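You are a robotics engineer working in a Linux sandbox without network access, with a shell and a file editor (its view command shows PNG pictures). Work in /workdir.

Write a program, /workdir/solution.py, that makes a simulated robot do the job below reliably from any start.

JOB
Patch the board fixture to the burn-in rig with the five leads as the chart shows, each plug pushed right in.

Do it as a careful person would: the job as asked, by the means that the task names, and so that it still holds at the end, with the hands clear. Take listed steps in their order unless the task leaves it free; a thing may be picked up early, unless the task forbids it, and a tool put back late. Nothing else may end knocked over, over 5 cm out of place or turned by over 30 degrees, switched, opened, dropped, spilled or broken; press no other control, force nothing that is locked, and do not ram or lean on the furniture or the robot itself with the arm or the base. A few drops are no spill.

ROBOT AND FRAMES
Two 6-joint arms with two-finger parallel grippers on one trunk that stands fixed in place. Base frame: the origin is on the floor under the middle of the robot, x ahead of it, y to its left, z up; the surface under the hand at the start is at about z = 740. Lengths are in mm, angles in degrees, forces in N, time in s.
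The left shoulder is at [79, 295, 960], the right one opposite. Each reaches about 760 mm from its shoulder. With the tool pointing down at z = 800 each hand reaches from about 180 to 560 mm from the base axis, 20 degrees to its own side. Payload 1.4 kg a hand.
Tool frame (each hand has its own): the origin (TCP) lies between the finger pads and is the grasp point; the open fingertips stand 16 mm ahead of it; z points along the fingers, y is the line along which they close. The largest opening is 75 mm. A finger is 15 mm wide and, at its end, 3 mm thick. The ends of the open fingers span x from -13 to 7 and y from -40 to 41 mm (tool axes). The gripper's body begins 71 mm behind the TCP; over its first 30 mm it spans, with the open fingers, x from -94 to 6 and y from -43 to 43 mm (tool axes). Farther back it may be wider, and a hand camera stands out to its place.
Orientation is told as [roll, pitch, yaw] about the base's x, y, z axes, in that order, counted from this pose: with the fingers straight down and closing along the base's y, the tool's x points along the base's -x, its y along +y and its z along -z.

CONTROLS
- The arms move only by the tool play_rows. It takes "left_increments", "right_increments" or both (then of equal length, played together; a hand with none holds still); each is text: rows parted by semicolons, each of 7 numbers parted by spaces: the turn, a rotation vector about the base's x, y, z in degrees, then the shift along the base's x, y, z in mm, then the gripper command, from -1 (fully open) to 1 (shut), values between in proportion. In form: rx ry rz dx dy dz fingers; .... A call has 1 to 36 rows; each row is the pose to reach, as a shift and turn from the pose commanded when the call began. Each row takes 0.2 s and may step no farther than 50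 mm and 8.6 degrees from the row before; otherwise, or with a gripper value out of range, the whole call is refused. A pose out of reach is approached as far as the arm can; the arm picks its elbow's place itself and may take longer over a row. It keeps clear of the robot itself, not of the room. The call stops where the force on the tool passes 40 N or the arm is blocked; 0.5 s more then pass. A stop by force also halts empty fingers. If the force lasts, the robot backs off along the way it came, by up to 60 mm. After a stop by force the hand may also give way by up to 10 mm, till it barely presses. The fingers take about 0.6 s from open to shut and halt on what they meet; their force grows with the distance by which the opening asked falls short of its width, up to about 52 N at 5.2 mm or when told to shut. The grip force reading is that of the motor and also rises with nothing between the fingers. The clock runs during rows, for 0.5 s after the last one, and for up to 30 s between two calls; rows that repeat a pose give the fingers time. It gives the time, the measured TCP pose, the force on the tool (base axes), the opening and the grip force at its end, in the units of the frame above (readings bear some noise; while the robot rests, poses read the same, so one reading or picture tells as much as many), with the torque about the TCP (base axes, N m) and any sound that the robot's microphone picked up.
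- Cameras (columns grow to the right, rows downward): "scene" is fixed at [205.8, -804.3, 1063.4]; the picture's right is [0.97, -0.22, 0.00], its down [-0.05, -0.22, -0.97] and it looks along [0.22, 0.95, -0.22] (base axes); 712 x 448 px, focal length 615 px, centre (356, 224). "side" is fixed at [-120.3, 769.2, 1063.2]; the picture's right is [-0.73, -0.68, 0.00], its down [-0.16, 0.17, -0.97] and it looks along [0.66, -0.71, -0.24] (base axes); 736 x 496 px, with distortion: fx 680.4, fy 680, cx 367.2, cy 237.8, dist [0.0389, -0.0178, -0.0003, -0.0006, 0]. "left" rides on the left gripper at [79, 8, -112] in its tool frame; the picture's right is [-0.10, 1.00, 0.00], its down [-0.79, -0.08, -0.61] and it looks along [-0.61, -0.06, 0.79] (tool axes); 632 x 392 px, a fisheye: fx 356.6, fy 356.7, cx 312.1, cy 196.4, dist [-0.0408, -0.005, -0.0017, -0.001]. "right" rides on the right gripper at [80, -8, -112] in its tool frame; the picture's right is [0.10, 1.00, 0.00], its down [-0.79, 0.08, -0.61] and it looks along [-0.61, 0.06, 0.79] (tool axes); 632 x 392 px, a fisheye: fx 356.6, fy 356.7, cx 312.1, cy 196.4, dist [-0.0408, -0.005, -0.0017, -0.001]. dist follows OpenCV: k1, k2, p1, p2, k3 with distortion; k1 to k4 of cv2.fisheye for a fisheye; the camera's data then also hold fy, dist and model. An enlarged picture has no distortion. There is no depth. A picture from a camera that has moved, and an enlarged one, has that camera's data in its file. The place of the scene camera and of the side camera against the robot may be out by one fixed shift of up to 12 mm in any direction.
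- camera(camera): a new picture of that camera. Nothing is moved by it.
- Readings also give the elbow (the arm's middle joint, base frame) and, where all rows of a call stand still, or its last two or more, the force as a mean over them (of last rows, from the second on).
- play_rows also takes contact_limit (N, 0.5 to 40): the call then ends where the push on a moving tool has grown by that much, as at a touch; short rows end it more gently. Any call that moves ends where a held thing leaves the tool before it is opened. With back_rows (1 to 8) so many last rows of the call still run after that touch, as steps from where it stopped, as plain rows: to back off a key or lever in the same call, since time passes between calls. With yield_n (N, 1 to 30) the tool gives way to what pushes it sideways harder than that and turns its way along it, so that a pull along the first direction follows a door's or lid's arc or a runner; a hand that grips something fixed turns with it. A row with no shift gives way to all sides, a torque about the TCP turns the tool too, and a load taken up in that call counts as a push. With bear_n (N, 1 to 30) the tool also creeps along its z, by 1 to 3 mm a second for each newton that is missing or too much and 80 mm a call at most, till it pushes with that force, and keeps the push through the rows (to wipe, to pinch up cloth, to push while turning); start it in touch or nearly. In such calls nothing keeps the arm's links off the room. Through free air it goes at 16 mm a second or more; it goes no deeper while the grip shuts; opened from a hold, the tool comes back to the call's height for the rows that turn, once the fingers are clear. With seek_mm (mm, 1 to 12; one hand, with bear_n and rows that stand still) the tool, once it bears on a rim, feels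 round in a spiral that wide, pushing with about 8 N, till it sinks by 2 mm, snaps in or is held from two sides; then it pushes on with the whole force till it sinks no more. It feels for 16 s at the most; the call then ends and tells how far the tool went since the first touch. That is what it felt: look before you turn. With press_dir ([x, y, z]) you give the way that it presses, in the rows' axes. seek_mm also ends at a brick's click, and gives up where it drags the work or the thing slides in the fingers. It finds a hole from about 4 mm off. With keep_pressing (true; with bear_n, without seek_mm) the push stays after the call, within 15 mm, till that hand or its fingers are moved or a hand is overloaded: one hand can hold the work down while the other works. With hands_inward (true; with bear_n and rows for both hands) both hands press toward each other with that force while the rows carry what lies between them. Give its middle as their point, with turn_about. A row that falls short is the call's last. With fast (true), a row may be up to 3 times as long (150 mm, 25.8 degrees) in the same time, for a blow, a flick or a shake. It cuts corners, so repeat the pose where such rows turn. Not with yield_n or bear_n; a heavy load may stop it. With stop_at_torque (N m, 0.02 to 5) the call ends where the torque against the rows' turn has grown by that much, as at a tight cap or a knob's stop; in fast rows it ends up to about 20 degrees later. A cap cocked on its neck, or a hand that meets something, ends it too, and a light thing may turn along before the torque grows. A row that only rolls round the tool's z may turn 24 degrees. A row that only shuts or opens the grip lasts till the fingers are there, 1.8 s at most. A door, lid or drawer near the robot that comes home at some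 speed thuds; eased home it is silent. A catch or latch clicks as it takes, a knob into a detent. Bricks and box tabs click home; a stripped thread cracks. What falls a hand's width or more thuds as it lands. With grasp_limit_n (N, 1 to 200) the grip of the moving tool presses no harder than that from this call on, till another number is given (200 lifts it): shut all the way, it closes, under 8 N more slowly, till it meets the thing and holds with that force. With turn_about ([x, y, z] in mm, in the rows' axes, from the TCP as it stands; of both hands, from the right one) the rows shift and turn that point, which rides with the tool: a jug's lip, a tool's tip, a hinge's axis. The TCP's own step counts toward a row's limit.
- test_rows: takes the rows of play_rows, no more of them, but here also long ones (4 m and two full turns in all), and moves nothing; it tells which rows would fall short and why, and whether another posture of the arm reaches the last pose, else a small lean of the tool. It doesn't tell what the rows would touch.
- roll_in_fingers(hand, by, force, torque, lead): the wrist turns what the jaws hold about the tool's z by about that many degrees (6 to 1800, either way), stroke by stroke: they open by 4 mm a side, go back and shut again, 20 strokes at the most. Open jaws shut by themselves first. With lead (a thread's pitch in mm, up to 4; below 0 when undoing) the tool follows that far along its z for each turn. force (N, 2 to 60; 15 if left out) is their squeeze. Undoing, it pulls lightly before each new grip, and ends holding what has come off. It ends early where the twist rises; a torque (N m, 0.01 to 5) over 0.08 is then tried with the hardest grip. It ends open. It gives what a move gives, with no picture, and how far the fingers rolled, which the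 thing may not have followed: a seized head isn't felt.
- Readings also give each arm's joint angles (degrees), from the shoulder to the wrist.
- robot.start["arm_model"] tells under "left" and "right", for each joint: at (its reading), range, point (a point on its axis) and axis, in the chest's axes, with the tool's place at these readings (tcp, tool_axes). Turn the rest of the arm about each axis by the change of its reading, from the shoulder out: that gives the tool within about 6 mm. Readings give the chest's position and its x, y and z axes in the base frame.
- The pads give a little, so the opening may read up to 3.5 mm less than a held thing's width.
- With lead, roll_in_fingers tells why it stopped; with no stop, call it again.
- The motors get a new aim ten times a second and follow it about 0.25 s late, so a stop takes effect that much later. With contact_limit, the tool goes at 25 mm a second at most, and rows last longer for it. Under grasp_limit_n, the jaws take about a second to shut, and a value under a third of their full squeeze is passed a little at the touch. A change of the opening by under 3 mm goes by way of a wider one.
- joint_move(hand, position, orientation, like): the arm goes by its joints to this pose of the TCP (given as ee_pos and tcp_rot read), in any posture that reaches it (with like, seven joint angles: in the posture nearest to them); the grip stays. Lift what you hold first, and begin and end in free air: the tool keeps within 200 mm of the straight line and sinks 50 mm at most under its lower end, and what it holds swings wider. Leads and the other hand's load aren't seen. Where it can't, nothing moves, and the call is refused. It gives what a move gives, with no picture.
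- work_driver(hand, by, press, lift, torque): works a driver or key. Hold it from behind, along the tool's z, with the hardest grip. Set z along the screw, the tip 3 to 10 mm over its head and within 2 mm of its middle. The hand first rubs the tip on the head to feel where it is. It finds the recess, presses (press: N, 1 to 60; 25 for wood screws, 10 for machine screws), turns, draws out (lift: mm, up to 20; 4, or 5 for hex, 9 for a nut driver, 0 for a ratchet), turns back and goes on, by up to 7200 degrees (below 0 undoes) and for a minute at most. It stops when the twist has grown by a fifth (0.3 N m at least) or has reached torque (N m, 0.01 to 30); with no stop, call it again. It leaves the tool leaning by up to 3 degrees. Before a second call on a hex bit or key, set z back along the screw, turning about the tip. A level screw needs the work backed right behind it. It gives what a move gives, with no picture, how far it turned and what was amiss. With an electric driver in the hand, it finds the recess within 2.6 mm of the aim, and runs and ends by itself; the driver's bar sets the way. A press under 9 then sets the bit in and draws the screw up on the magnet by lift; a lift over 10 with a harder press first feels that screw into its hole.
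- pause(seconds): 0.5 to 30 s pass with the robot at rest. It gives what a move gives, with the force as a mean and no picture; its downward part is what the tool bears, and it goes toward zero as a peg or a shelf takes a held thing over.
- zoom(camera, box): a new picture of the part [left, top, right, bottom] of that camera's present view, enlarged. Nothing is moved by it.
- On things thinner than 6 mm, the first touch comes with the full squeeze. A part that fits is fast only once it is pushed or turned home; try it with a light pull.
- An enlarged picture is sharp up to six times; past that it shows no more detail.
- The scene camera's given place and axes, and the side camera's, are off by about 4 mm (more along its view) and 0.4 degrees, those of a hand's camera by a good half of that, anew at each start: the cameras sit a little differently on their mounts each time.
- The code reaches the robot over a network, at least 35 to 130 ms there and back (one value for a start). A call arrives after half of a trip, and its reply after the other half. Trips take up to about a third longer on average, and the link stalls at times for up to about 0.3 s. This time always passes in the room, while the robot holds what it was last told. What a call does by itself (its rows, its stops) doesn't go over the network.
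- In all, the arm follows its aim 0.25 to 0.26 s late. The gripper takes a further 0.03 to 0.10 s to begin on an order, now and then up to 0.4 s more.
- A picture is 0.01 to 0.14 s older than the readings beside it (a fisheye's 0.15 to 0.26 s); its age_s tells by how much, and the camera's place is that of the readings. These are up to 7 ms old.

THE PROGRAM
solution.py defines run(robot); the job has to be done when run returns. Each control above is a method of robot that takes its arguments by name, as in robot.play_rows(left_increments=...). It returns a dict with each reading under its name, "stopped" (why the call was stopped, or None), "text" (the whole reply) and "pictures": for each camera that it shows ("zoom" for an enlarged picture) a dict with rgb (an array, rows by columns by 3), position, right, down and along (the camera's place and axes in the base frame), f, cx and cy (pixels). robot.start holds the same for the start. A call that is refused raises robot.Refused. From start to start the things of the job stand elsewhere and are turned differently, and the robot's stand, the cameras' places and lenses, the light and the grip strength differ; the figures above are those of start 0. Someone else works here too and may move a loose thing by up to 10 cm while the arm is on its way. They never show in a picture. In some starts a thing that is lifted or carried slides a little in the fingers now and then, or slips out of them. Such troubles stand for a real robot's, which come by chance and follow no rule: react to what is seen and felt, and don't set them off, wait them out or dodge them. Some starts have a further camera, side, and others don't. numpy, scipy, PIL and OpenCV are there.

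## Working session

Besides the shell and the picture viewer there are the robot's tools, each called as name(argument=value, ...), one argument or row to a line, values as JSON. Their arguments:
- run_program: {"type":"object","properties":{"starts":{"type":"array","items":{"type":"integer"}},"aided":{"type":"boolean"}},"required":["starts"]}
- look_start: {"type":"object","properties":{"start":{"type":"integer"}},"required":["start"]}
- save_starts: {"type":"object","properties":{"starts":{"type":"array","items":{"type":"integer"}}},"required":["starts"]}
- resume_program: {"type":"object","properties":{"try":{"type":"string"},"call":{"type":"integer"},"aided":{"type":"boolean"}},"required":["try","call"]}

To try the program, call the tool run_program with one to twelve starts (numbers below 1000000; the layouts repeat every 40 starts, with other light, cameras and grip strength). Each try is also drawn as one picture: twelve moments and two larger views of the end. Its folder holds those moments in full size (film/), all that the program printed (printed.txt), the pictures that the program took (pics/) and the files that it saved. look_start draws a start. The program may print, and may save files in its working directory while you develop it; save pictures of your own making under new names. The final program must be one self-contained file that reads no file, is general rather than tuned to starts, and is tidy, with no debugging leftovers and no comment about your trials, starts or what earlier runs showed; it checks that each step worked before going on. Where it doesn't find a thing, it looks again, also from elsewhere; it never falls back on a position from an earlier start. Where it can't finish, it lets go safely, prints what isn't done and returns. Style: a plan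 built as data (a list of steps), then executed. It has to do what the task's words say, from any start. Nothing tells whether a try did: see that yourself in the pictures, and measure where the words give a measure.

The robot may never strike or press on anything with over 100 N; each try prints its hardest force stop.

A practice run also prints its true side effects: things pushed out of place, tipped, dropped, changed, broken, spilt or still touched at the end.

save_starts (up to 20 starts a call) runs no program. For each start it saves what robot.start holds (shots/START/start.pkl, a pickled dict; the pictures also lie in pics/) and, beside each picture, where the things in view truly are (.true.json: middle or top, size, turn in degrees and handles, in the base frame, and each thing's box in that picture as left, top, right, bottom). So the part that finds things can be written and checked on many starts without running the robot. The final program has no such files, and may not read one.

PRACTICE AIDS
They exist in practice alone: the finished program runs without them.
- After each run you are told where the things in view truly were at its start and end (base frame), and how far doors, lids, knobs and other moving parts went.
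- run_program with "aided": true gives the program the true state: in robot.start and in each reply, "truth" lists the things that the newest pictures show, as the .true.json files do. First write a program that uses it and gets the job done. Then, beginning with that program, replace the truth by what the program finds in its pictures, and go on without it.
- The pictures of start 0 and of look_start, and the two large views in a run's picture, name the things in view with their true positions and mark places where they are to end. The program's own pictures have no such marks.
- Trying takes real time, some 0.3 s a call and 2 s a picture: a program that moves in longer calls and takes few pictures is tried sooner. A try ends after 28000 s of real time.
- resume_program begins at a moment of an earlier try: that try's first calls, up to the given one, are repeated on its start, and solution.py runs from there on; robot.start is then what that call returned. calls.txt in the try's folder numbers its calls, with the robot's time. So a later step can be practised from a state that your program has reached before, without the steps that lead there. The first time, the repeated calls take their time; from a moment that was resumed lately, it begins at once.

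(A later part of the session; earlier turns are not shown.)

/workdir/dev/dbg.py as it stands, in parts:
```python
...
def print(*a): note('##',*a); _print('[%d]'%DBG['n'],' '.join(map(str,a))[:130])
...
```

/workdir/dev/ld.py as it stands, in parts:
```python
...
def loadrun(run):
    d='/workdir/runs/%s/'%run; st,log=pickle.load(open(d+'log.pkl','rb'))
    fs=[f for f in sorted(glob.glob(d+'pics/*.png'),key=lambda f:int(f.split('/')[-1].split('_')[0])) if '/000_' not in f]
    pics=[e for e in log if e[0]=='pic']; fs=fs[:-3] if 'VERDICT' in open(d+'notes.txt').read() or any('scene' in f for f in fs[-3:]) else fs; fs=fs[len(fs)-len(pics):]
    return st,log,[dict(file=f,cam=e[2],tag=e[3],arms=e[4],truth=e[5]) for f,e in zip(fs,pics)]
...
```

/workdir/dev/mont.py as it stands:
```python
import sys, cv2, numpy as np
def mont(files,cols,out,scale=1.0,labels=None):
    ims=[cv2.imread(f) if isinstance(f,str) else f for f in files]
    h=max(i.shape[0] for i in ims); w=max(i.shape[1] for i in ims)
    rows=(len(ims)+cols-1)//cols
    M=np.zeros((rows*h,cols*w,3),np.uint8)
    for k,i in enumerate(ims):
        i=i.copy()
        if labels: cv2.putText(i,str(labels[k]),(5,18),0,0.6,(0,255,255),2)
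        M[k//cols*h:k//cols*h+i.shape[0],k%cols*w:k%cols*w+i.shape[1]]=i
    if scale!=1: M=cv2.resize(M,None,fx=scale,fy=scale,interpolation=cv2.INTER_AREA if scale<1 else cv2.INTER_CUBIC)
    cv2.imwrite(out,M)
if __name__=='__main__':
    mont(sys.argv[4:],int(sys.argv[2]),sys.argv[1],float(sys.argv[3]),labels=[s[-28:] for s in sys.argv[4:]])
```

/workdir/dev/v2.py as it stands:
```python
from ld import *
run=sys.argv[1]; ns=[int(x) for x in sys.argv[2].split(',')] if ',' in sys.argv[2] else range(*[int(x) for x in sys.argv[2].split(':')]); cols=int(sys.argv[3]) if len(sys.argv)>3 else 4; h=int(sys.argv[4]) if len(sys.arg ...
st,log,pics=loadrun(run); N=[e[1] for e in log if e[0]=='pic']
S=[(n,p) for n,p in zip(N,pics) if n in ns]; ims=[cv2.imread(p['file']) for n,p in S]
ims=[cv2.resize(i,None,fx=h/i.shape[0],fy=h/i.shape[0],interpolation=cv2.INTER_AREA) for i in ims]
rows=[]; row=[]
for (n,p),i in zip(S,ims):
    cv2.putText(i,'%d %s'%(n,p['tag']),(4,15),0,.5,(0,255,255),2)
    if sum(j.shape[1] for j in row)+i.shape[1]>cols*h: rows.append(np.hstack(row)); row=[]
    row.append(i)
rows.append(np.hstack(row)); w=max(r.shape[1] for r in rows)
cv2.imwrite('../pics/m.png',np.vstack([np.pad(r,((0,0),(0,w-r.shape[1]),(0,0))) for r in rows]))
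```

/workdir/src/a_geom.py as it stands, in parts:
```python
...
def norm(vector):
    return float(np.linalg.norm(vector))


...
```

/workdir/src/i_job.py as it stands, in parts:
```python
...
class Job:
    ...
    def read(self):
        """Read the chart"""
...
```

```bash
cd /workdir; awk '/CONNECT_RIG blue/{f=1} /FETCH yellow/{if(f)exit} f' runs/048_start43/notes.txt | cut -c1-170 | grep -v " standing\| side " | head -150; grep bare runs/048_start*/notes.txt | cut -c9-100 | head -24
```

```text
 344 CONNECT_RIG blue
 350   tip [-4.1 -0.8 11.3] tr0.64 ps0.84 [-1.9 -0.  12.1] a62 s0 r0 F [ 0.6 -0.1 -0.4] T:blu [-9.6 -1.6 24.8] t1
 352   tip [-5.1 -0.1  0. ] tr0.52 ps0.87 [-1.6  0.  11.8] a62 s-0 r-0 F [-0.8 -1.1  2.4] T:blu [-9.6 -1.6 13.8] t0
 354   tip [-0.5  0.1 -3.8] tr0.57 ps0.84 [-1.5  0.  11.7] a62 s-0 r0 F [-4.8 -2.2  5.1] T:blu [-5.6 -4.6  9.8] t2
 356   tip [ -2.4   0.3 -11. ] tr0.37 ps0.93 [-1.6  0.  11.8] a62 s-0 r-0 F [-3.1 -1.7  9.8] T:blu [-6.6 -4.6  3.8] t1
 358   tip [ -2.8   0.2 -13.3] tr0.41 ps0.87 [-1.6  0.1 11.8] a62 s0 r0 F [ 0.1 -0.1  7.5] T:blu [-6.6 -4.6  2.8] t1
 359   STOP stopped in row 22 (left hand): the arm was blocked; the commanded pose is now the measured one []
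 360   tip [ -1.2   1.  -11.5] tr0.47 ps0.87 [-1.7  0.1 11.9] a62 s0 r0 F [-2.5 -0.   2. ] T:blu [-6.6 -4.6  1.8] t1
 362   tip [ -1.7   1.6 -12.2] tr0.46 ps0.87 [-1.6  0.1 11.8] a62 s0 r0 F [-2.  -0.5  2.9] T:blu [-6.6 -4.6  1.8] t1
 363  RAKE 1
 365   tip [12.5 14.5  6.9] tr0.67 ps0.91 [-1.8  0.  12.1] a62 s-0 r0 F [ 0.9 -0.2 -0.3] T:blu [13.4 -2.6 19.8] t2
 369   tip [-2.1 -0.5 -0.3] tr0.60 ps0.91 [-1.6  0.  11.8] a62 s-0 r0 F [ 0.4 -0.1  2. ] T:blu [-7.6 -4.6 12.8] t1
 371   tip [ 0.4  0.3 -4. ] tr0.56 ps0.87 [-1.6 -0.  11.8] a62 s-0 r-0 F [-5.5 -0.4  3.7] T:blu [-5.6 -4.6  9.8] t2
 373   tip [ -1.3   0.3 -11.4] tr0.37 ps0.87 [-1.6  0.  11.7] a62 s-0 r0 F [-3.3 -0.2  9.8] T:blu [-6.6 -4.6  3.8] t1
 375   tip [ -1.5  -0.3 -13.4] tr0.46 ps0.83 [-1.7 -0.  11.9] a62 s-0 r0 F [-2.7 -1.1 10.5] T:blu [-6.6 -4.6  2.8] t1
 376   STOP stopped in row 22 (left hand): the arm was blocked; the commanded pose is now the measured one []
 377   tip [ -0.1   0.5 -12. ] tr0.44 ps0.80 [-1.6  0.1 11.7] a62 s-0 r-0 F [-3.5 -0.4  2.9] T:blu [-6.6 -4.6  1.8] t1
 379   tip [ -0.3   0.1 -12.3] tr0.46 ps0.80 [-1.6  0.  11.8] a62 s-0 r-0 F [-2.   0.2  4.4] T:blu [-6.6 -4.6  1.8] t1
 380  RAKE -1
 382   tip [14.  13.  12.2] tr0.69 ps0.89 [-1.8  0.  12. ] a62 s-0 r-0 F [-0.7 -0.4 -0.3] T:blu [13.4 -5.6 25.8] t1
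 386   tip [-1.8  0.4 -0.4] tr0.58 ps0.87 [-1.7 -0.  11.8] a62 s-0 r-0 F [-0.6 -0.3  1.7] T:blu [-7.6 -3.6 12.8] t1
 388   tip [ 0.   0.  -3.6] tr0.56 ps0.82 [-1.7  0.  11.9] a62 s-0 r0 F [-5.6 -1.1  3.8] T:blu [-5.6 -4.6  9.8] t2
 390   tip [ -1.7  -0.2 -11.5] tr0.40 ps0.87 [-1.6  0.1 11.8] a62 s0 r0 F [-3.5 -1.1  8.1] T:blu [-6.6 -4.6  3.8] t1
 392   tip [ -2.4  -0.2 -13.3] tr0.46 ps0.77 [-1.6  0.  11.7] a62 s-0 r0 F [-2.8 -0.7 10.1] T:blu [-6.6 -4.6  2.8] t1
 393   STOP stopped in row 22 (left hand): the arm was blocked; the commanded pose is now the measured one []
 394   tip [ -0.8   0.5 -11.5] tr0.48 ps0.80 [-1.7 -0.  11.9] a62 s-0 r-0 F [-5.  -0.   3.6] T:blu [-6.6 -4.6  1.8] t1
 395   STOP stopped in row 25 (left hand): the arm was blocked; the commanded pose is now the measured one []
 396   tip [ -0.5   0.3 -11.8] tr0.42 ps0.83 [-1.6 -0.  11.6] a62 s-0 r0 F [-4.3 -1.2  4.5] T:blu [-6.6 -4.6  1.8] t1
 397   STOP stopped in row 25 (left hand): the arm was blocked; the commanded pose is now the measured one []
 398   tip [ -0.4  -0.1 -11.9] tr0.27 ps0.93 [-1.8 -0.  11.9] a62 s-0 r-0 F [-0.8 -0.3  3. ] T:blu [-6.6 -4.6  1.8] t1
 399   STOP stopped in row 29 (left hand): the arm was blocked; the commanded pose is now the measured one []
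 400   tip [ -1.3  -0.1 -12.9] tr0.43 ps0.80 [-1.7  0.  11.9] a62 s-0 r0 F [2.2 1.  2.2] T:blu [-5.6 -4.6  1.8] t2
 402   tip [ -0.5   0.  -12.5] tr0.40 ps0.90 [-1.7  0.  11.8] a62 s-0 r-0 F [-3.7  0.2  6.2] T:blu [-6.6 -4.6  1.8] t1
 403 ## Plug the blue lead into the rig: the plug did not go in
 403 RECOVER
 406 FETCH blue
 406 SHARE blue
 406 CONNECT_RIG blue
 412   tip [ 3.1 -0.6 23. ] tr0.69 ps0.85 [-1.8 -0.  11.9] a62 s-0 r-0 F [-0.1 -0.2  0.1] T:blu [-5.6 -6.6 36.8] t1
 414   tip [-3.  -0.7  4. ] tr0.59 ps0.85 [-1.8 -0.  11.9] a62 s-0 r0 F [-0.1  0.3  1.1] T:blu [-8.6 -3.6 17.8] t1
 416   tip [-0.1  0.1 -2.8] tr0.54 ps0.85 [-1.7  0.  11.9] a62 s-0 r0 F [-2.8 -0.7  2.8] T:blu [-5.6 -4.6 10.8] t1
 418   tip [-1.7  0.2 -9.6] tr0.32 ps0.87 [-1.6  0.  11.7] a62 s-0 r0 F [0.  0.  5.6] T:blu [-6.6 -4.6  5.8] t0
 420   tip [ -2.2   0.6 -10.6] tr0.33 ps0.93 [-1.7  0.1 11.8] a62 s0 r0 F [ 2.4 -0.6  7.4] T:blu [-6.6 -4.6  4.8] t1
 421   STOP stopped in row 22 (left hand): the arm was blocked; the commanded pose is now the measured one []
 422   tip [-0.8  1.4 -9.3] tr0.43 ps0.90 [-1.6  0.2 11.7] a62 s0 r0 F [-0.8  0.9  0.2] T:blu [-6.6 -4.6  3.8] t1
 423   STOP stopped in row 25 (left hand): the arm was blocked; the commanded pose is now the measured one []
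 424   tip [ -0.2   0.4 -12.1] tr0.47 ps0.83 [-1.7  0.2 11.7] a62 s0 r-0 F [-3.4 -0.1  4.3] T:blu [-5.6 -4.6  1.8] t2
 426   tip [ -0.2  -0.5 -12.4] tr0.46 ps0.77 [-1.7  0.1 11.8] a62 s0 r-0 F [-4.3 -1.3  5.2] T:blu [-6.6 -4.6  1.8] t2
 427  RAKE 1
 429   tip [13.9 14.1 10.1] tr0.68 ps0.93 [-1.8 -0.  11.9] a62 s-0 r0 F [-0.1  0.3  0.1] T:blu [14.4 -4.6 23.8] t2
 433   tip [-0.8 -1.  -0.9] tr0.55 ps0.82 [-1.6  0.  11.7] a62 s-0 r-0 F [ 1.6 -0.2  2.2] T:blu [-6.6 -5.6 12.8] t1
 435   tip [-0.4  0.1 -4.1] tr0.55 ps0.76 [-1.8 -0.  12. ] a62 s-0 r0 F [-5.  -1.6  4. ] T:blu [-5.6 -4.6  9.8] t2
 437   tip [ -2.4  -0.3 -11.5] tr0.38 ps0.83 [-1.7  0.  11.8] a62 s-0 r0 F [-4.3 -0.4 10.7] T:blu [-6.6 -4.6  3.8] t1
 439   tip [ -3.   -0.4 -13. ] tr0.41 ps0.83 [-1.7 -0.  11.8] a62 s-0 r0 F [-2.6  0.1  9.6] T:blu [-6.6 -4.6  2.8] t1
 441   tip [ -4.3  -1.  -15.6] tr0.19 ps0.90 [-1.8  0.1 11.7] a62 s-0 r0 F [-4.1 -1.8 13.2] T:blu [-6.6 -4.6  1.8] t1
 443   tip [ -1.8   0.8 -11.4] tr0.39 ps0.80 [-1.8  0.  11.9] a62 s0 r0 F [-3.  -0.4  4.6] T:blu [-6.6 -4.6  1.8] t1
 444  RAKE -1
 446   tip [17.4 14.7 12.8] tr0.68 ps0.93 [-1.9 -0.  12.1] a62 s-0 r-0 F [ 0.3 -1.6  0.1] T:blu [16.4 -5.6 26.8] t1
 450   tip [-3.7  2.   0.1] tr0.52 ps0.89 [-1.7  0.  11.7] a62 s-0 r-0 F [-0.5 -0.9  1.9] T:blu [-6.6 -1.6 13.8] t1
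 452   tip [-0.2 -0.5 -3.6] tr0.49 ps0.85 [-1.7  0.  11.8] a62 s-0 r-1 F [-6.5 -0.1  4.4] T:blu [-5.6 -4.6  9.8] t2
 454   tip [ -2.   -0.8 -12.3] tr0.45 ps0.90 [-1.7  0.  11.7] a62 s-0 r-1 F [-3.3 -0.6  8.3] T:blu [-6.6 -4.6  2.8] t1
 456   tip [ -2.4  -0.9 -13.3] tr0.32 ps0.87 [-1.8  0.1 11.9] a62 s0 r-1 F [-3.6 -0.6 10.3] T:blu [-6.6 -4.6  2.8] t1
 458   tip [ -3.5  -1.8 -15.9] tr0.19 ps0.90 [-1.9  0.1 12. ] a62 s0 r-1 F [-4.  -0.9 13.9] T:blu [-6.6 -4.6  1.8] t1
 459   STOP stopped in row 22 (left hand): the arm was blocked; the commanded pose is now the measured one []
 460   tip [ -0.5   0.1 -11.3] tr0.33 ps0.83 [-2.   0.2 12. ] a62 s1 r-1 F [-4.  -0.3  3.8] T:blu [-6.6 -4.6  1.8] t2
 461   STOP stopped in row 29 (left hand): the arm was blocked; the commanded pose is now the measured one []
 462   tip [ -0.7   0.1 -11.7] tr0.37 ps0.87 [-2.   0.3 12.1] a62 s1 r-1 F [-0.3  0.3  3.4] T:blu [-6.6 -4.6  1.8] t2
 463   STOP stopped in row 29 (left hand): the arm was blocked; the commanded pose is now the measured one []
 464   tip [ -1.2  -0.6 -12.6] tr0.42 ps0.90 [-1.9  0.2 11.9] a62 s0 r-0 F [0.1 0.6 3.1] T:blu [-5.6 -4.6  1.8] t3
 466   tip [ -0.7  -0.7 -12.1] tr0.44 ps0.83 [-1.8  0.1 11.9] a62 s0 r-0 F [-4.  -1.   6.9] T:blu [-5.6 -4.6  1.8] t2
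 467 ## Plug the blue lead into the rig: the plug did not go in
 467 RECOVER
 469 FETCH blue
 469 SHARE blue
 469 HANG
 480  take yaw -55 tilt 21 az -17
 488  held left 15.5 [ 4.3 -0.  15.8] a56 s-0 r32 from [ 4.5  0.6 15.5] a56 s-0 r-0 sh0.98 sc0.81
 488 CONNECT_RIG blue
 494   tip [-0.1  2.1 18.9] tr0.70 ps0.96 [ 4.3 -0.1 15.7] a56 s-0 r32 F [-0.9  0.2  0.4] T:blu [-5.6 -2.6 32.8] t1
 496   tip [-4.  -0.3 -0.5] tr0.66 ps0.82 [ 4.3 -0.1 15.8] a56 s-0 r32 F [-0.3 -0.7  1. ] T:blu [-10.6  -0.6  13.8] t1
 498   tip [ 2.8 -0.4 -2.3] tr0.67 ps0.91 [ 4.4 -0.1 15.8] a56 s-0 r32 F [-2.1 -1.   0.7] T:blu [-6.6 -5.6 11.8] t1
 500   tip [ 1.2 -0.2 -8.5] tr0.66 ps0.97 [ 4.4 -0.1 15.8] a56 s-0 r32 F [-0.1  0.5  7. ] T:blu [-6.6 -4.6  5.8] t1
 502   tip [ 1.6  0.1 -9.5] tr0.66 ps0.97 [ 4.1 -0.1 16.1] a56 s-0 r32 F [-1.1 -0.1  8.4] T:blu [-6.6 -4.6  3.8] t0
 504   tip [  1.3   0.1 -11.3] tr0.63 ps0.90 [ 4.2 -0.1 15.8] a56 s-0 r32 F [ 0.3 -1.  11. ] T:blu [-6.6 -4.6  2.8] t1
 506   tip [  1.5   0.1 -11.3] tr0.60 ps0.97 [ 4.3 -0.1 15.7] a56 s-0 r32 F [-0.6 -0.2  1.7] T:blu [-6.6 -4.6  2.8] t1
 507  RAKE 1
 509   tip [14.3 18.3 18.7] tr0.73 ps0.85 [ 4.5 -0.  15.6] a56 s-0 r32 F [-0.1 -0.6  0.4] T:blu [16.4 -0.6 32.8] t1
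 513   tip [-0.5 -1.   1.2] tr0.69 ps0.78 [ 4.3 -0.1 15.9] a56 s-0 r33 F [ 0.1 -0.1  1.1] T:blu [-8.6 -3.6 15.8] t1
 515   tip [ 2.5 -0.4 -2.5] tr0.66 ps0.89 [ 4.1 -0.1 16.1] a56 s-0 r33 F [-0.6 -1.   0.4] T:blu [-6.6 -4.6 11.8] t2
 517   tip [ 1.4 -0.3 -8.8] tr0.62 ps1.00 [ 4.3 -0.1 15.9] a56 s-0 r33 F [-0.4  0.2  7. ] T:blu [-6.6 -4.6  5.8] t0
 519   tip [ 1.3  0.1 -9.5] tr0.64 ps0.97 [ 4.2 -0.  16. ] a56 s0 r33 F [-1.7 -0.5  9.2] T:blu [-6.6 -4.6  3.8] t0
 521   tip [  1.1   0.2 -12. ] tr0.63 ps0.90 [ 4.4 -0.  15.6] a56 s-0 r33 F [-1.3 -0.3 11.4] T:blu [-6.6 -4.6  1.8] t0
 523   tip [  1.5   0.3 -11.9] tr0.62 ps0.93 [ 4.3 -0.  15.7] a56 s0 r33 F [-0.6 -0.5  2.9] T:blu [-6.6 -4.6  1.8] t1
 524  RAKE -1
 526   tip [15.6 15.9 19.4] tr0.74 ps0.84 [ 4.7  0.  15.5] a56 s-0 r32 F [-1.6 -0.5 -0.7] T:blu [16.4 -3.6 32.8] t1
 530   tip [-0.1 -0.5  2.5] tr0.67 ps0.84 [ 4.3 -0.1 15.8] a56 s-0 r33 F [-1.3  0.2  0.4] T:blu [-7.6 -3.6 16.8] t1
 532   tip [ 2.7 -0.5 -3.1] tr0.66 ps0.80 [ 4.2 -0.1 16. ] a56 s-0 r33 F [-0.5  0.1  1.5] T:blu [-5.6 -4.6 11.8] t1
 534   tip [ 1.1 -0.1 -8.5] tr0.68 ps0.90 [ 4.4 -0.1 15.6] a56 s-0 r33 F [-0.1  0.2  6.5] T:blu [-6.6 -4.6  5.8] t0
 536   tip [ 1.6  0.3 -9.7] tr0.67 ps0.90 [ 4.2  0.  15.9] a56 s0 r33 F [-2.8 -0.5  8.2] T:blu [-6.6 -4.6  3.8] t0
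 538   tip [  1.3   0.4 -11.2] tr0.64 ps0.97 [ 4.3  0.1 15.8] a56 s0 r32 F [-0.4  0.3 12.3] T:blu [-6.6 -4.6  2.8] t1
 539   STOP stopped in row 22 (left hand): the arm was blocked; the commanded pose is now the measured one []
 540   tip [  1.7   0.6 -11.9] tr0.60 ps0.90 [ 4.1  0.1 16. ] a55 s0 r33 F [-3.   0.3  3.9] T:blu [-6.6 -4.6  1.8] t1
 541   STOP stopped in row 25 (left hand): the arm was blocked; the commanded pose is now the measured one [('heard', 'snap')]
 542   STOP stopped in row 17 (left hand): the arm was blocked; the commanded pose is now the measured one []
 544   tip [  1.1  -0.  -13.4] tr0.70 ps0.93 [ 4.4  0.  15.6] a56 s-0 r32 F [-5.2  0.3  8.3] T:blu [-5.6 -4.6  0.8] t3
 549 CONNECT_FIXTURE blue
 552   tip [ 3.4  1.3 19.1] tr0.80 ps0.82 [-2.3  0.4 15. ] a55 s1 r1 F [-1.4 -0.1  0.5] T:blu [-6.  -1.5 33.8] t1
 554   tip [ 0.8 -1.  -1.3] tr0.71 ps0.76 [-1.9  0.4 14.8] a55 s0 r1 F [-0.5 -0.8  1.4] T:blu [-8.  -4.5 13.8] t1
 556   tip [ 1.7  0.1 -4.4] tr0.70 ps0.75 [-2.3  0.4 15. ] a55 s0 r1 F [-2.6 -0.4  3.7] T:blu [-7.  -3.5 10.8] t3
 557   STOP None [('heard', 'snap')]
 560   tip [  1.3   0.1 -14.4] tr0.59 ps0.83 [-1.5  0.4 14.7] a55 s0 r1 F [-3.8 -1.   5.5] T:blu [-8.  -3.5  0.8] t1
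 565 FETCH black
 568  lying 14 [679.1 287.6 743.9] -74 dip-0 q1.42 sh0.66 sc0.76 T:bla [-6.1 -5.6  2.1] t90
 569  lying 14 [721.4 301.4 743.9] -74 dip0 q1.53 sh0.77 sc0.76 T:bla [-6.4 -5.4  2.1] t90
 569  grasp left [679.1 287.6 743.9] (75, 16)
 572  lying 14 [718.  305.5 739.3] -72 dip0 q1.49 sh0.71 sc0.78 T:bla [-3.  -9.5  6.7] t90
 573  lying 14 [677.3 291.4 734.8] -72 dip0 q1.55 sh0.78 sc0.76 T:bla [-4.3 -9.4 11.2] t90
 573  grasp left [677.3 291.4 734.8] (55.0, 16)
 576  lying 22 [676.5 290.2 738. ] -73 dip0 q1.42 sh0.71 sc0.71 T:bla [-3.5 -8.2  8. ] t90
 578  lying 7 [675.9 291.6 739.2] -72 dip-0 q1.43 sh0.67 sc0.76 T:bla [-2.9 -9.6  6.8] t90
 581  held left 10.7 [-8.6  2.  22. ] a52 s-1 r-1 from [-11.2  -3.3  23.2] a52 s1 r-15 sh0.44 sc0.64
 583 SHARE black
 583 HANG
 592  take yaw 55 tilt 2 az 64
 600  held right 11.1 [ 0.7  0.3 13.2] a55 s-0 r1 from [ 0.6  0.3 13.4] a55 s-0 r-0 sh0.85 sc0.76
 600 CONNECT_RIG black
 606   tip [-3.2 -7.5 -0.6] tr0.63 ps0.75 [-8.4  0.7 21.4] a52 s1 r-0 F [ 0.6 -0.  -0.4] T:bla [-14.1  -7.6  13.8] t3
 608   tip [-2.8 -1.6 -0.9] tr0.66 ps0.84 [-8.3  0.6 21.2] a52 s1 r-0 F [-2.7 -0.7  3.9] T:bla [-11.1  -1.6  13.8] t1
 610   tip [ 2.7 -0.4 -4.9] tr0.64 ps0.78 [-8.3  0.6 21.2] a52 s1 r-0 F [-3.6 -1.2  3.5] T:bla [-5.1 -5.6  9.8] t1
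 611   STOP None [('heard', 'snap')]
 614   tip [  2.4  -0.4 -14.2] tr0.59 ps0.80 [-8.2  0.6 21. ] a52 s1 r-0 F [-3.1 -1.1  6.4] T:bla [-6.1 -4.6 -0.2] t1
 619 CONNECT_FIXTURE black
 622   tip [-1.   1.1 14.8] tr0.70 ps0.87 [ 0.8  0.4 13.1] a55 s0 r1 F [-1.  -0.5  0.6] T:bla [-9.  -3.5 29.8] t1
 624   tip [-3.7 -0.7 -0.7] tr0.69 ps0.69 [ 2.   0.3 12.4] a55 s0 r1 F [-0.6 -0.8  2.4] T:bla [-9.  -5.5 14.8] t1
 626   tip [-0.9  0.  -4.5] tr0.69 ps0.75 [ 2.4  0.3 11.8] a55 s0 r1 F [-4.7 -1.3  2.8] T:bla [-6.  -3.5 10.8] t2
 628   tip [-0.4 -0.1 -9.5] tr0.73 ps0.77 [ 2.   0.3 11.9] a55 s0 r1 F [-2.8 -1.9  8.2] T:bla [-7.  -3.5  5.8] t0
 629   STOP None [('heard', 'snap')]
 632   tip [  0.1  -0.3 -14.3] tr0.60 ps0.93 [ 2.1  0.3 11.9] a55 s0 r1 F [-2.  -0.7  3.3] T:bla [-7.  -3.5  0.8] t1
 637 FETCH red
 642  lying 14 [ 431.9 -178.3  739.6] 72 dip-0 q1.51 sh0.77 sc0.74 T:red [-7.9 -3.7  6.4] t90
 642  grasp right [ 431.9 -178.3  739.6] (55.0, 0)
 645  lying 14 [ 430.6 -178.8  741.2] 71 dip-0 q1.67 sh0.90 sc0.78 T:red [-6.6 -3.2  4.8] t90
 646  lying 14 [ 430.6 -178.8  740.9] 71 dip-0 q1.66 sh0.89 sc0.78 T:red [-6.6 -3.2  5.1] t90
 646  grasp right [ 430.6 -178.8  741.2] (55.0, 0)
 649  lying 22 [ 430.2 -177.7  741.5] 72 dip-0 q1.65 sh0.87 sc0.78 T:red [-6.2 -4.3  4.5] t90
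 651  lying 7 [ 430.9 -177.5  742.5] 71 dip-0 q1.70 sh0.87 sc0.83 T:red [-6.9 -4.5  3.5] t90
 654  held right 11.1 [-1.6  0.6 14.9] a55 s1 r-0 from [-1.9 -1.9 15.3] a55 s0 r0 sh0.84 sc0.78
 656 SHARE red
 656 HANG
 665  take yaw -55 tilt 3 az -59
_start43/notes.txt: 716  bare tr0.81 [-19  61 -20  47  73  94  67]
_start43/notes.txt: 716  bare tr0.81 [70  3 67 46 69]
_start43/notes.txt: 718  bare tr0.82 [-10  88   6  59  69  92  71]
_start43/notes.txt: 718  bare tr0.82 [70  1 72 53 75]
_start43/notes.txt: 721  bare tr0.67 [-20  88 -13  46  68  93  68]
_start43/notes.txt: 721  bare tr0.67 [67  1 69 55 71]
_start43/notes.txt: 723  bare tr0.64 [ 0 89 14 58 69 93 73]
_start43/notes.txt: 723  bare tr0.64 [70  4 73 56 75]
_start48/notes.txt: 440  bare tr0.80 [-39  75 -21  22  45  92  45]
_start48/notes.txt: 440  bare tr0.80 [ 67 -11  69  23  63]
_start48/notes.txt: 442  bare tr0.80 [-28  14  11  39  70  91  57]
_start48/notes.txt: 442  bare tr0.80 [71 -7 71 43 71]
_start48/notes.txt: 445  bare tr0.80 [-36   1  21  39  67  80  65]
_start48/notes.txt: 445  bare tr0.80 [64 -9 68 37 66]
_start48/notes.txt: 447  bare tr0.77 [-26   1  18  45   8  91  61]
_start48/notes.txt: 447  bare tr0.77 [67 -9 72 43 69]
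_start49/notes.txt: 537  bare tr0.82 [-20  90  10  41  74  90  54]
_start49/notes.txt: 537  bare tr0.82 [68  9 21 37 58]
_start49/notes.txt: 539  bare tr0.84 [-20  89  33  50  71  91  68]
_start49/notes.txt: 539  bare tr0.84 [70  0 27 43 71]
_start49/notes.txt: 542  bare tr0.79 [-25  89  -3  -4  61  48  43]
_start49/notes.txt: 542  bare tr0.79 [63  1 32 49 70]
_start49/notes.txt: 544  bare tr0.83 [-18  87   9  24  70  92  68]
_start49/notes.txt: 544  bare tr0.83 [72 -2 25 48 71]
```

```bash
cd /workdir/dev; python v2.py 048_start43 350,354,360,365,369,377,382,386,412,414,429,433,446,450,494,509,513,526,530,544,716,718,721,723 6 260
```

```text
(no output)
```

View /workdir/pics/m.png

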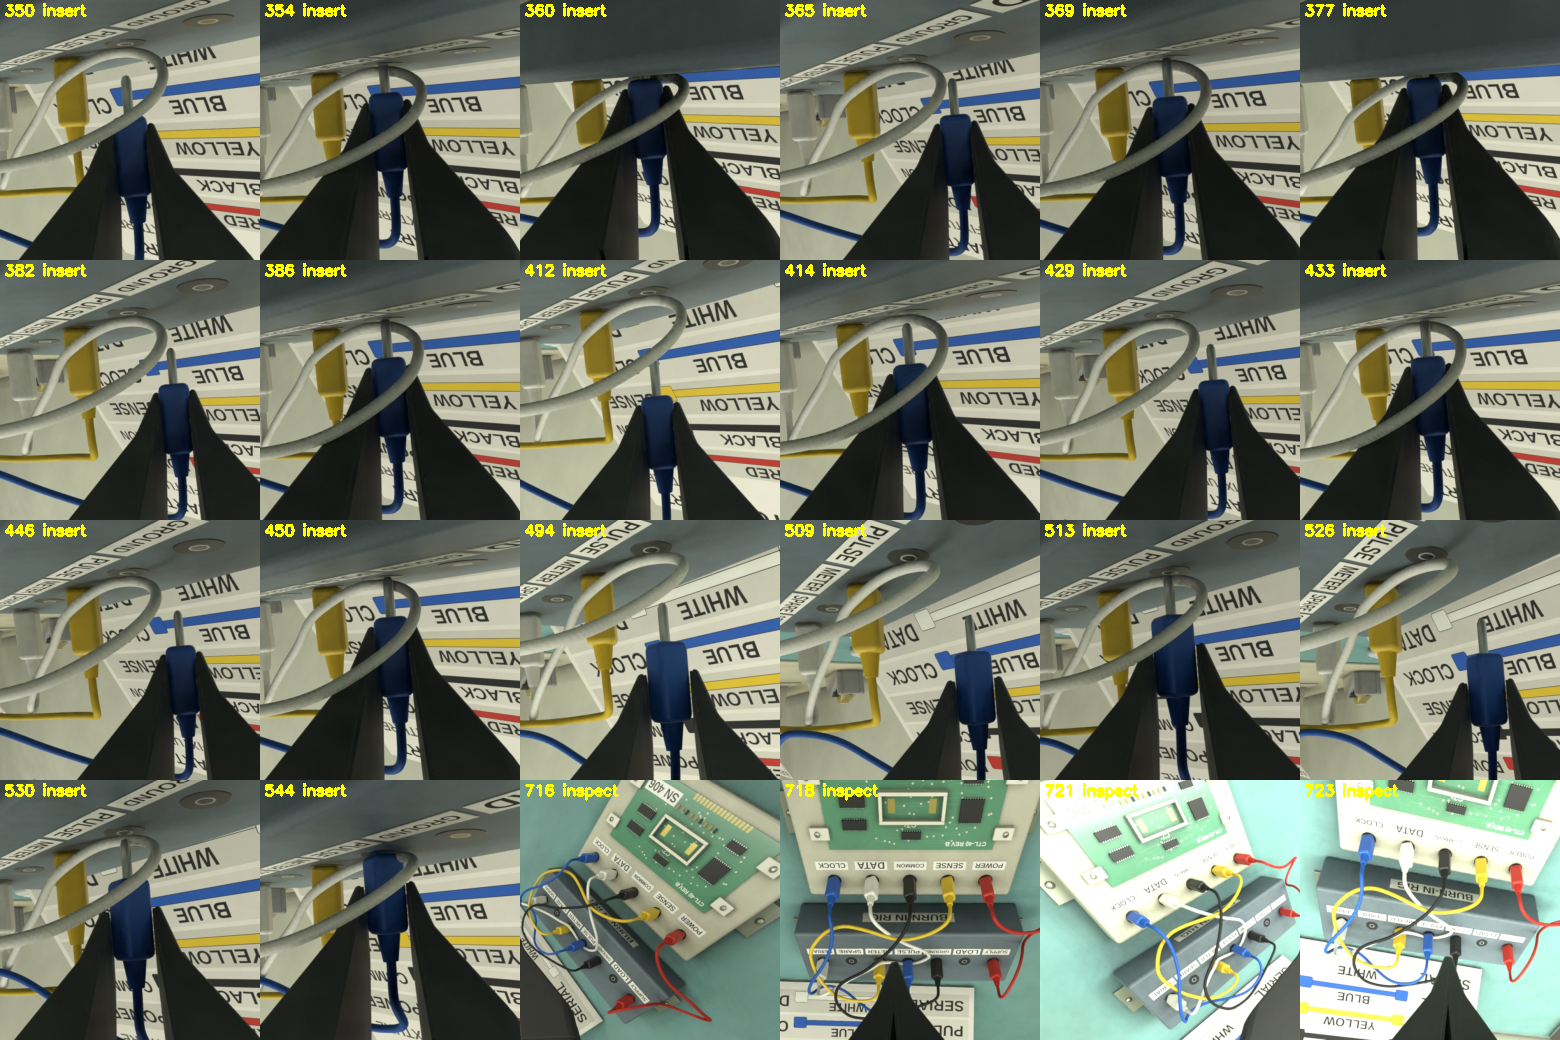

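```bash
cd /workdir/dev; cat t_twist.py; cat > t1.py <<'E'
from ld import *
run=sys.argv[1]; col=sys.argv[2]
st,log,pics=loadrun(run); last=None
notes=[l.rstrip() for l in open('../runs/%s/notes.txt'%run) if l[5:8].isupper() and 'STOP' not in l]
out=[(int(l[:4]),l[5:]) for l in notes]
for e in log:
    if e[0]=='pic':
        for t in e[5] or []:
            if t['name']==col+' lead':
                c=np.array(t['centre'])
                if last is None or np.linalg.norm(c-last)>6: out.append((e[1],'   %s %s %s'%(e[3],c,{k:v for k,v in t.items() if k not in('name','centre','box')} if last is None else ''))); last=c
for n,s in sorted(out,key=lambda o:o[0]):
    if n<int(sys.argv[3]): print(n,s[:200])
E
python t1.py 048_start43 white 420
```

```text
from ld import *
import re
G={}; exec(src(*'abcdefgh'),G); globals().update({k:v for k,v in G.items() if k[0]!='_'})
def carry(a,b):
    c=np.cross(a,b); return rot(unit(c)*np.degrees(np.arctan2(norm(c),a@b)))
def ang(u,v,ax): return np.degrees(np.arctan2(np.cross(u,v)@ax,u@v))
rows=[]
for run in sorted(sum((glob.glob('../runs/%s*'%a) for a in sys.argv[1:]),[])):
    run=run.split('/')[-1]; st,log,pics=loadrun(run); N=[e[1] for e in log if e[0]=='pic']; P=panels_of(st,G)
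    L=open('../runs/%s/notes.txt'%run).read().split('\n'); S={}; col=None
    for l in L:
        m=re.match(r' *(\d+) (CONNECT_\w+|SHARE|FETCH) (\w+)',l)
        if m: col=m[3]; stage=m[2]; S.setdefault(col,{})
        m=re.match(r' *(\d+)  held (\w+)',l)
        if m and stage=='SHARE': S[col]['held']=int(m[1]),m[2]
        m=re.match(r' *(\d+)   tip',l)
        if m: S[col][stage]=int(m[1])
    for col,s in S.items():
        if len(s)<3: continue
        n,low=s['held']; top='left' if low=='right' else 'right'; A=pics[N.index(n)]['arms']; nxt=pics[N.index(n)+1]['arms']
        T=Pose(*A[top]['tool'])@Pose(*A[top]['plug']); B=Pose(*A[low]['tool'])@Pose(*nxt[low]['plug'])
        ty=Pose(*A[top]['tool']).R[:,1]; by=Pose(*A[low]['tool']).R[:,1]
        y=carry(-UP,B.R[:,2])@carry(-T.R[:,2],-UP)@ty; c0=ang(y,by,B.R[:,2])   # low hand against top hand, about the way down the cable
        E={}
        for k in ('CONNECT_RIG','CONNECT_FIXTURE'):
            p=pics[N.index(s[k])]; a=p['arms'][p['cam']]; E[p['cam']]=(Pose(*a['tool']),(Pose(*a['tool'])@Pose(*a['plug'])).p,k[8])
        d=unit((E[low][1]-E[top][1])*[1,1,0]); y=carry(d,-UP)@carry(UP,d)@E[top][0].R[:,1]; c1=ang(y,E[low][0].R[:,1],-UP)
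        tw=wrap(c1-c0)
        # lean at the first sight after release and at the last
        sight=[t['centre'] for k,p in zip(N,pics) if k>s['CONNECT_FIXTURE']+5 and p['tag'] in('search','lying') for t in p['truth'] or [] if t['name']==col+' lead']
        pl=[t['centre'] for k,p in zip(N,pics) if k>s['CONNECT_FIXTURE']+1 for t in p['truth'] or [] if t['name']==col+' plug']
        pl=[c for c in pl if c[2]<811]
        if not sight or not pl: continue
        r=[c for c in pl if c[2]>800]; f=[c for c in pl if c[2]<800]
        if not r or not f: continue
        r,f=np.array(r[-1]),np.array(f[-1]); nrm=np.cross(UP,unit((r-f)*[1,1,0])); lean=[((np.array(c)-(r+f)/2)@nrm,c[2]) for c in (sight[0],sight[-1])]
        rows.append((tw,*lean[0],*lean[1],c0,c1,run,col,'top '+top,E[top][2]))
rows.sort()
for r in rows: print('tw %4.0f lean %4.0f z%.0f  later %4.0f z%.0f  c0 %4.0f c1 %4.0f'%r[:7],*r[7:])
0 SURVEY
2    survey [ 585. -255.  743.] {'corners': [[603.0, -320.0, 742.0], [627.0, -299.0, 742.0], [567.0, -176.0, 746.0], [529.0, -198.0, 746.0]], 'top_z': 746.0}
34 FETCH white
63    search [ 466. -220.  746.] 
95    search [ 364. -251.  744.] 
116 SHARE white
116 HANG
122    standing [ 344.  -58. 1060.] 
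133 CONNECT_RIG white
135    standing [ 359.  -15. 1106.] 
139    insert [497. -60. 932.] 
141    insert [497. -57. 922.] 
145    insert [499. -57. 916.] 
154 CONNECT_FIXTURE white
157    insert [519.  38. 843.] 
159    insert [520.  37. 833.] 
167    insert [525.  38. 828.] 
172 FETCH yellow
193 SHARE yellow
193 HANG
210 CONNECT_RIG yellow
233 CONNECT_FIXTURE yellow
253 FETCH blue
327 SHARE blue
327 HANG
344 CONNECT_RIG blue
363  RAKE 1
380  RAKE -1
403 RECOVER
406 FETCH blue
406 SHARE blue
406 CONNECT_RIG blue
```

```bash
cd /workdir/dev; cat > t_arch.py <<'E'
from ld import *
import re
rows=[]
for run in sorted(sum((glob.glob('../runs/%s*'%a) for a in sys.argv[1:]),[])):
    run=run.split('/')[-1]; st,log,pics=loadrun(run); N=[e[1] for e in log if e[0]=='pic']
    L=open('../runs/%s/notes.txt'%run).read().split('\n'); S={}; col=None
    for l in L:
        m=re.match(r' *(\d+) (CONNECT_\w+|SHARE|FETCH) (\w+)',l)
        if m: col=m[3]; stage=m[2]; S.setdefault(col,{})
        m=re.match(r' *(\d+)  held (\w+)',l)
        if m and stage=='SHARE': S[col]['low']=m[2]
        m=re.match(r' *(\d+)   tip',l)
        if m: S[col].setdefault(stage,[]).append(int(m[1]))
        m=re.match(r' *(\d+)  side left',l)
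        if m: S[col]['carry']=int(m[1])
    for col,s in S.items():
        if len(s)<4: continue
        def state(n):
            T=pics[N.index(n)]['truth']; pl=[np.array(t['centre']) for t in T if t['name']==col+' plug']; ld=[t for t in T if t['name']==col+' lead']
            if len(pl)<2 or not ld: return None
            c=np.array(ld[0]['centre']); d=(pl[0]-pl[1])*[1,1,0]; d*=np.sign(d[0] if n!=s['carry'] else d[1]); nrm=np.cross([0,0,1],d/np.linalg.norm(d)); m=(pl[0]+pl[1])/2
            return (c-m)@nrm,c[2]-m[2]
        later=[k for k,p in zip(N,pics) if k>s['CONNECT_FIXTURE'][-1]]
        def first(ns): return next((x for x in map(state,ns) if x),(np.nan,np.nan))
        righ=pics[N.index(s['CONNECT_RIG'][0])]['cam']
        rows.append((righ,col,*first([s['carry']]),*first(s['CONNECT_RIG'][::-1]),*first(s['CONNECT_FIXTURE']),*first(later),*first(later[::-1]),run,'top=rig' if s['low']!=righ else 'top=fix'))
rows.sort(key=lambda r:(r[0],r[1],r[8]))
for r in rows: print('%s %-6s carry %4.0f %3.0f | rig %4.0f %3.0f | over %4.0f %3.0f | done %4.0f %3.0f | end %4.0f %3.0f'%(r[0][0],*r[1:12]),*r[12:])
E
python t_arch.py 036 039 044 048 | sed 's/_start/_/' 
```

```text
l black  carry  -47  64 | rig  -50  46 | over  -55  46 | done  -55  52 | end  -55  52 044_40 top=rig
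l black  carry  -46  65 | rig  -50  52 | over  -55  48 | done  -54  55 | end  -54  55 048_43 top=rig
l black  carry  -45  64 | rig  -51  46 | over  -56  46 | done  -53  53 | end  -53  53 039_66 top=rig
l black  carry  -46  59 | rig  -48  46 | over  -53  47 | done  -53  50 | end  -53  50 048_48 top=rig
l black  carry  -48  56 | rig  -47  42 | over  -52  44 | done  -53  49 | end  -53  49 044_8 top=rig
l black  carry  -47  62 | rig  -48  52 | over  -52  52 | done  -52  55 | end  -52  55 039_8 top=rig
l black  carry  -44  67 | rig  -47  61 | over  -50  66 | done  -48  71 | end  -53  58 039_50 top=rig
l black  carry  -44  68 | rig  -36  78 | over  -48  71 | done  -46  73 | end  -46  73 048_62 top=rig
l black  carry  -45  66 | rig  -39  75 | over  -44  76 | done  -43  77 | end  -43  77 048_84 top=rig
l black  carry  -45  68 | rig  -46  66 | over  -42  80 | done  -39  83 | end  -39  83 039_54 top=rig
l black  carry   12  85 | rig  -11  83 | over  -28  88 | done  -31  84 | end  -31  84 039_40 top=rig
l black  carry    6  87 | rig  -13  83 | over  -30  87 | done  -31  85 | end  -31  85 044_47 top=rig
l blue   carry  -45  69 | rig  -51  48 | over  -56  48 | done  -56  47 | end  -56  46 044_40 top=rig
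l blue   carry  -44  70 | rig  -50  52 | over  -55  51 | done  -56  50 | end  -56  45 048_48 top=rig
l blue   carry  -45  68 | rig  -51  50 | over  -57  48 | done  -56  48 | end  -56  48 039_66 top=rig
l blue   carry  -44  68 | rig  -51  48 | over  -56  48 | done  -56  47 | end  -56  44 044_8 top=rig
l blue   carry  -45  68 | rig  -51  48 | over  -56  48 | done  -55  47 | end  -55  47 039_40 top=rig
l blue   carry  -45  68 | rig  -50  51 | over  -56  50 | done  -55  57 | end  -55  57 044_47 top=rig
l blue   carry  -51  54 | rig  -41  62 | over  -51  58 | done  -51  54 | end  -52  46 039_8 top=fix
l blue   carry  -49  38 | rig  -38  40 | over  -47  34 | done  -47  44 | end  -47  44 048_43 top=fix
l blue   carry    5  87 | rig  -12  85 | over  -21  88 | done  -22  88 | end  -39  51 039_50 top=rig
l blue   carry   14  83 | rig  -15  84 | over  -25  88 | done  -21  89 | end  -34  82 048_62 top=rig
l blue   carry   -1  87 | rig  -11  83 | over  -17  90 | done  -15  89 | end  -27  85 048_84 top=rig
l blue   carry   26  72 | rig   -7  84 | over   -5  91 | done   -4  91 | end   -1  85 039_54 top=rig
l red    carry  -46  66 | rig  -20  80 | over  -21  87 | done  nan nan | end  nan nan 039_40 top=fix
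l red    carry   -9  88 | rig   -3  88 | over   49  40 | done  nan nan | end  nan nan 039_50 top=fix
l red    carry   12  84 | rig   22  68 | over   38  26 | done  nan nan | end  nan nan 039_54 top=fix
l red    carry  -43  68 | rig  -20  82 | over  -27  85 | done  nan nan | end  nan nan 039_66 top=fix
l red    carry  -44  70 | rig  -18  84 | over  -19  89 | done  nan nan | end  nan nan 039_8 top=fix
l red    carry  -31  77 | rig  -14  82 | over   24  86 | done  nan nan | end  nan nan 044_40 top=fix
l red    carry  -31  79 | rig  -14  83 | over   29  83 | done  nan nan | end  nan nan 044_47 top=fix
l red    carry  -31  78 | rig  -11  84 | over   31  82 | done  nan nan | end  nan nan 044_8 top=fix
l red    carry  -44  70 | rig  -21  82 | over  -24  86 | done  -30  83 | end  -30  83 048_84 top=fix
l red    carry  -43  69 | rig  -17  83 | over  -18  88 | done  -26  85 | end  -26  85 048_48 top=fix
l red    carry  -45  68 | rig  -17  84 | over  -19  88 | done  -26  86 | end  -26  86 048_62 top=fix
l red    carry    7  86 | rig   20  72 | over   37  26 | done   34  21 | end   34  21 048_43 top=fix
l white  carry   -5  15 | rig    0  12 | over   -7   9 | done   -9  10 | end  -10  10 044_47 top=fix
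l white  carry  -46  68 | rig  -21  81 | over   16  88 | done   -5  89 | end   -5  89 048_48 top=fix
l white  carry  -43  70 | rig  -20  82 | over   16  88 | done   -3  90 | end  -16  85 048_84 top=fix
l white  carry  -45  68 | rig  -19  82 | over   15  89 | done   -2  90 | end   47  51 039_50 top=fix
l white  carry  -45  69 | rig  -18  82 | over   14  90 | done   -2  90 | end   34  35 039_40 top=fix
l white  carry  -45  68 | rig  -19  82 | over   16  89 | done    1  90 | end   30  79 039_54 top=fix
l white  carry  -44  68 | rig  -18  84 | over   19  88 | done    3  90 | end  -12  86 048_62 top=fix
l white  carry   23  27 | rig   21  25 | over   12  26 | done   15  33 | end   22  30 039_66 top=fix
l white  carry    4  87 | rig   10  82 | over   40  27 | done   42  33 | end   43  30 039_8 top=fix
l white  carry  -29  78 | rig  -12  82 | over   48  47 | done   46  48 | end   48  32 044_40 top=fix
l white  carry    1  88 | rig    4  86 | over   46  34 | done   47  32 | end   47  26 048_43 top=fix
l white  carry  -28  79 | rig  -12  83 | over   50  46 | done   47  49 | end   39  27 044_8 top=fix
l yellow carry  -50  52 | rig  -50  38 | over  -40  42 | done  -41  45 | end  -42  41 048_43 top=rig
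l yellow carry  -46  68 | rig  -51  48 | over  -39  32 | done  -40  38 | end  -39  37 039_66 top=rig
l yellow carry  -44  69 | rig  -51  48 | over  -35  60 | done  -35  63 | end  -39  57 039_54 top=rig
l yellow carry  -46  63 | rig  -51  43 | over  -33  56 | done  -35  60 | end  -44  42 039_50 top=rig
l yellow carry  -36  23 | rig  -27  22 | over  -34  28 | done  -34  28 | end  -35  27 039_40 top=rig
l yellow carry   -2  88 | rig  -19  82 | over  -26  78 | done  -34  74 | end  -42  60 048_62 top=rig
l yellow carry   -2  16 | rig    1  13 | over  -29  17 | done  -31  21 | end  -32  19 044_40 top=rig
l yellow carry   -4  16 | rig    2  12 | over  -30  18 | done  -31  22 | end  -33  19 044_47 top=rig
l yellow carry   -5  88 | rig  -17  82 | over  -19  82 | done  -28  79 | end  -42  58 048_84 top=rig
l yellow carry   -4  87 | rig  -14  82 | over  -11  84 | done  -21  83 | end  -21  83 039_8 top=rig
l yellow carry   -3  87 | rig  -15  82 | over   -9  86 | done  -20  84 | end  -20  84 048_48 top=rig
l yellow carry    5  16 | rig    3  14 | over  -31  18 | done   -9  18 | end  -12  16 044_8 top=rig
r black  carry  -32  77 | rig   11  85 | over  -47  54 | done  -47  50 | end  -45  28 044_15 top=fix
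r black  carry  -44  70 | rig   18  84 | over   -8  92 | done    7  91 | end    3  92 048_49 top=fix
r black  carry   -4  16 | rig   -1  11 | over    7   7 | done    8   9 | end   12  20 044_49 top=fix
r black  carry  -47  66 | rig   23  80 | over    2  91 | done   16  88 | end   19  86 039_15 top=fix
r blue   carry  -29  30 | rig  -29  30 | over  -29  30 | done  -29  30 | end  -30  30 044_49 top=fix
r blue   carry  -42  71 | rig   17  84 | over  -19  87 | done   -7  89 | end  -22  53 044_15 top=fix
r blue   carry  -43  70 | rig   18  83 | over  -17  88 | done   -6  89 | end  -38  44 048_49 top=fix
r blue   carry  -43  70 | rig   16  84 | over  -17  88 | done   -6  89 | end  -25  45 039_15 top=fix
r red    carry   -5  16 | rig    0  10 | over   -0   6 | done   -4   9 | end   -4   9 044_15 top=rig
r red    carry   -5  17 | rig   -0  12 | over   -1   8 | done   -4  10 | end   -4  10 044_49 top=rig
r red    carry    0  88 | rig   15  82 | over   26  84 | done   34  81 | end   34  81 039_15 top=rig
r red    carry   -4  88 | rig   16  82 | over   30  83 | done   36  79 | end   36  79 048_49 top=rig
r white  carry  -53  48 | rig   51  48 | over   56  46 | done  nan nan | end  nan nan 039_15 top=rig
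r white  carry   -4  88 | rig   14  82 | over   26  87 | done  nan nan | end  nan nan 044_15 top=rig
r white  carry  -46  67 | rig   50  48 | over   56  52 | done  nan nan | end  nan nan 044_49 top=rig
r white  carry  -45  68 | rig   51  49 | over   56  47 | done   56  46 | end   56  46 048_49 top=rig
r yellow carry   21  21 | rig  -20  20 | over  -26  17 | done  -30  24 | end  -30  16 039_15 top=fix
r yellow carry  -13  14 | rig    7  14 | over  -11  18 | done  -16  23 | end  -13  18 048_49 top=rig
r yellow carry   -3  16 | rig   -1  12 | over   -9  16 | done  -14  19 | end  -13  19 044_49 top=fix
r yellow carry  -26  36 | rig    5  27 | over   -1  28 | done   -1  36 | end   -1  36 044_15 top=fix
```

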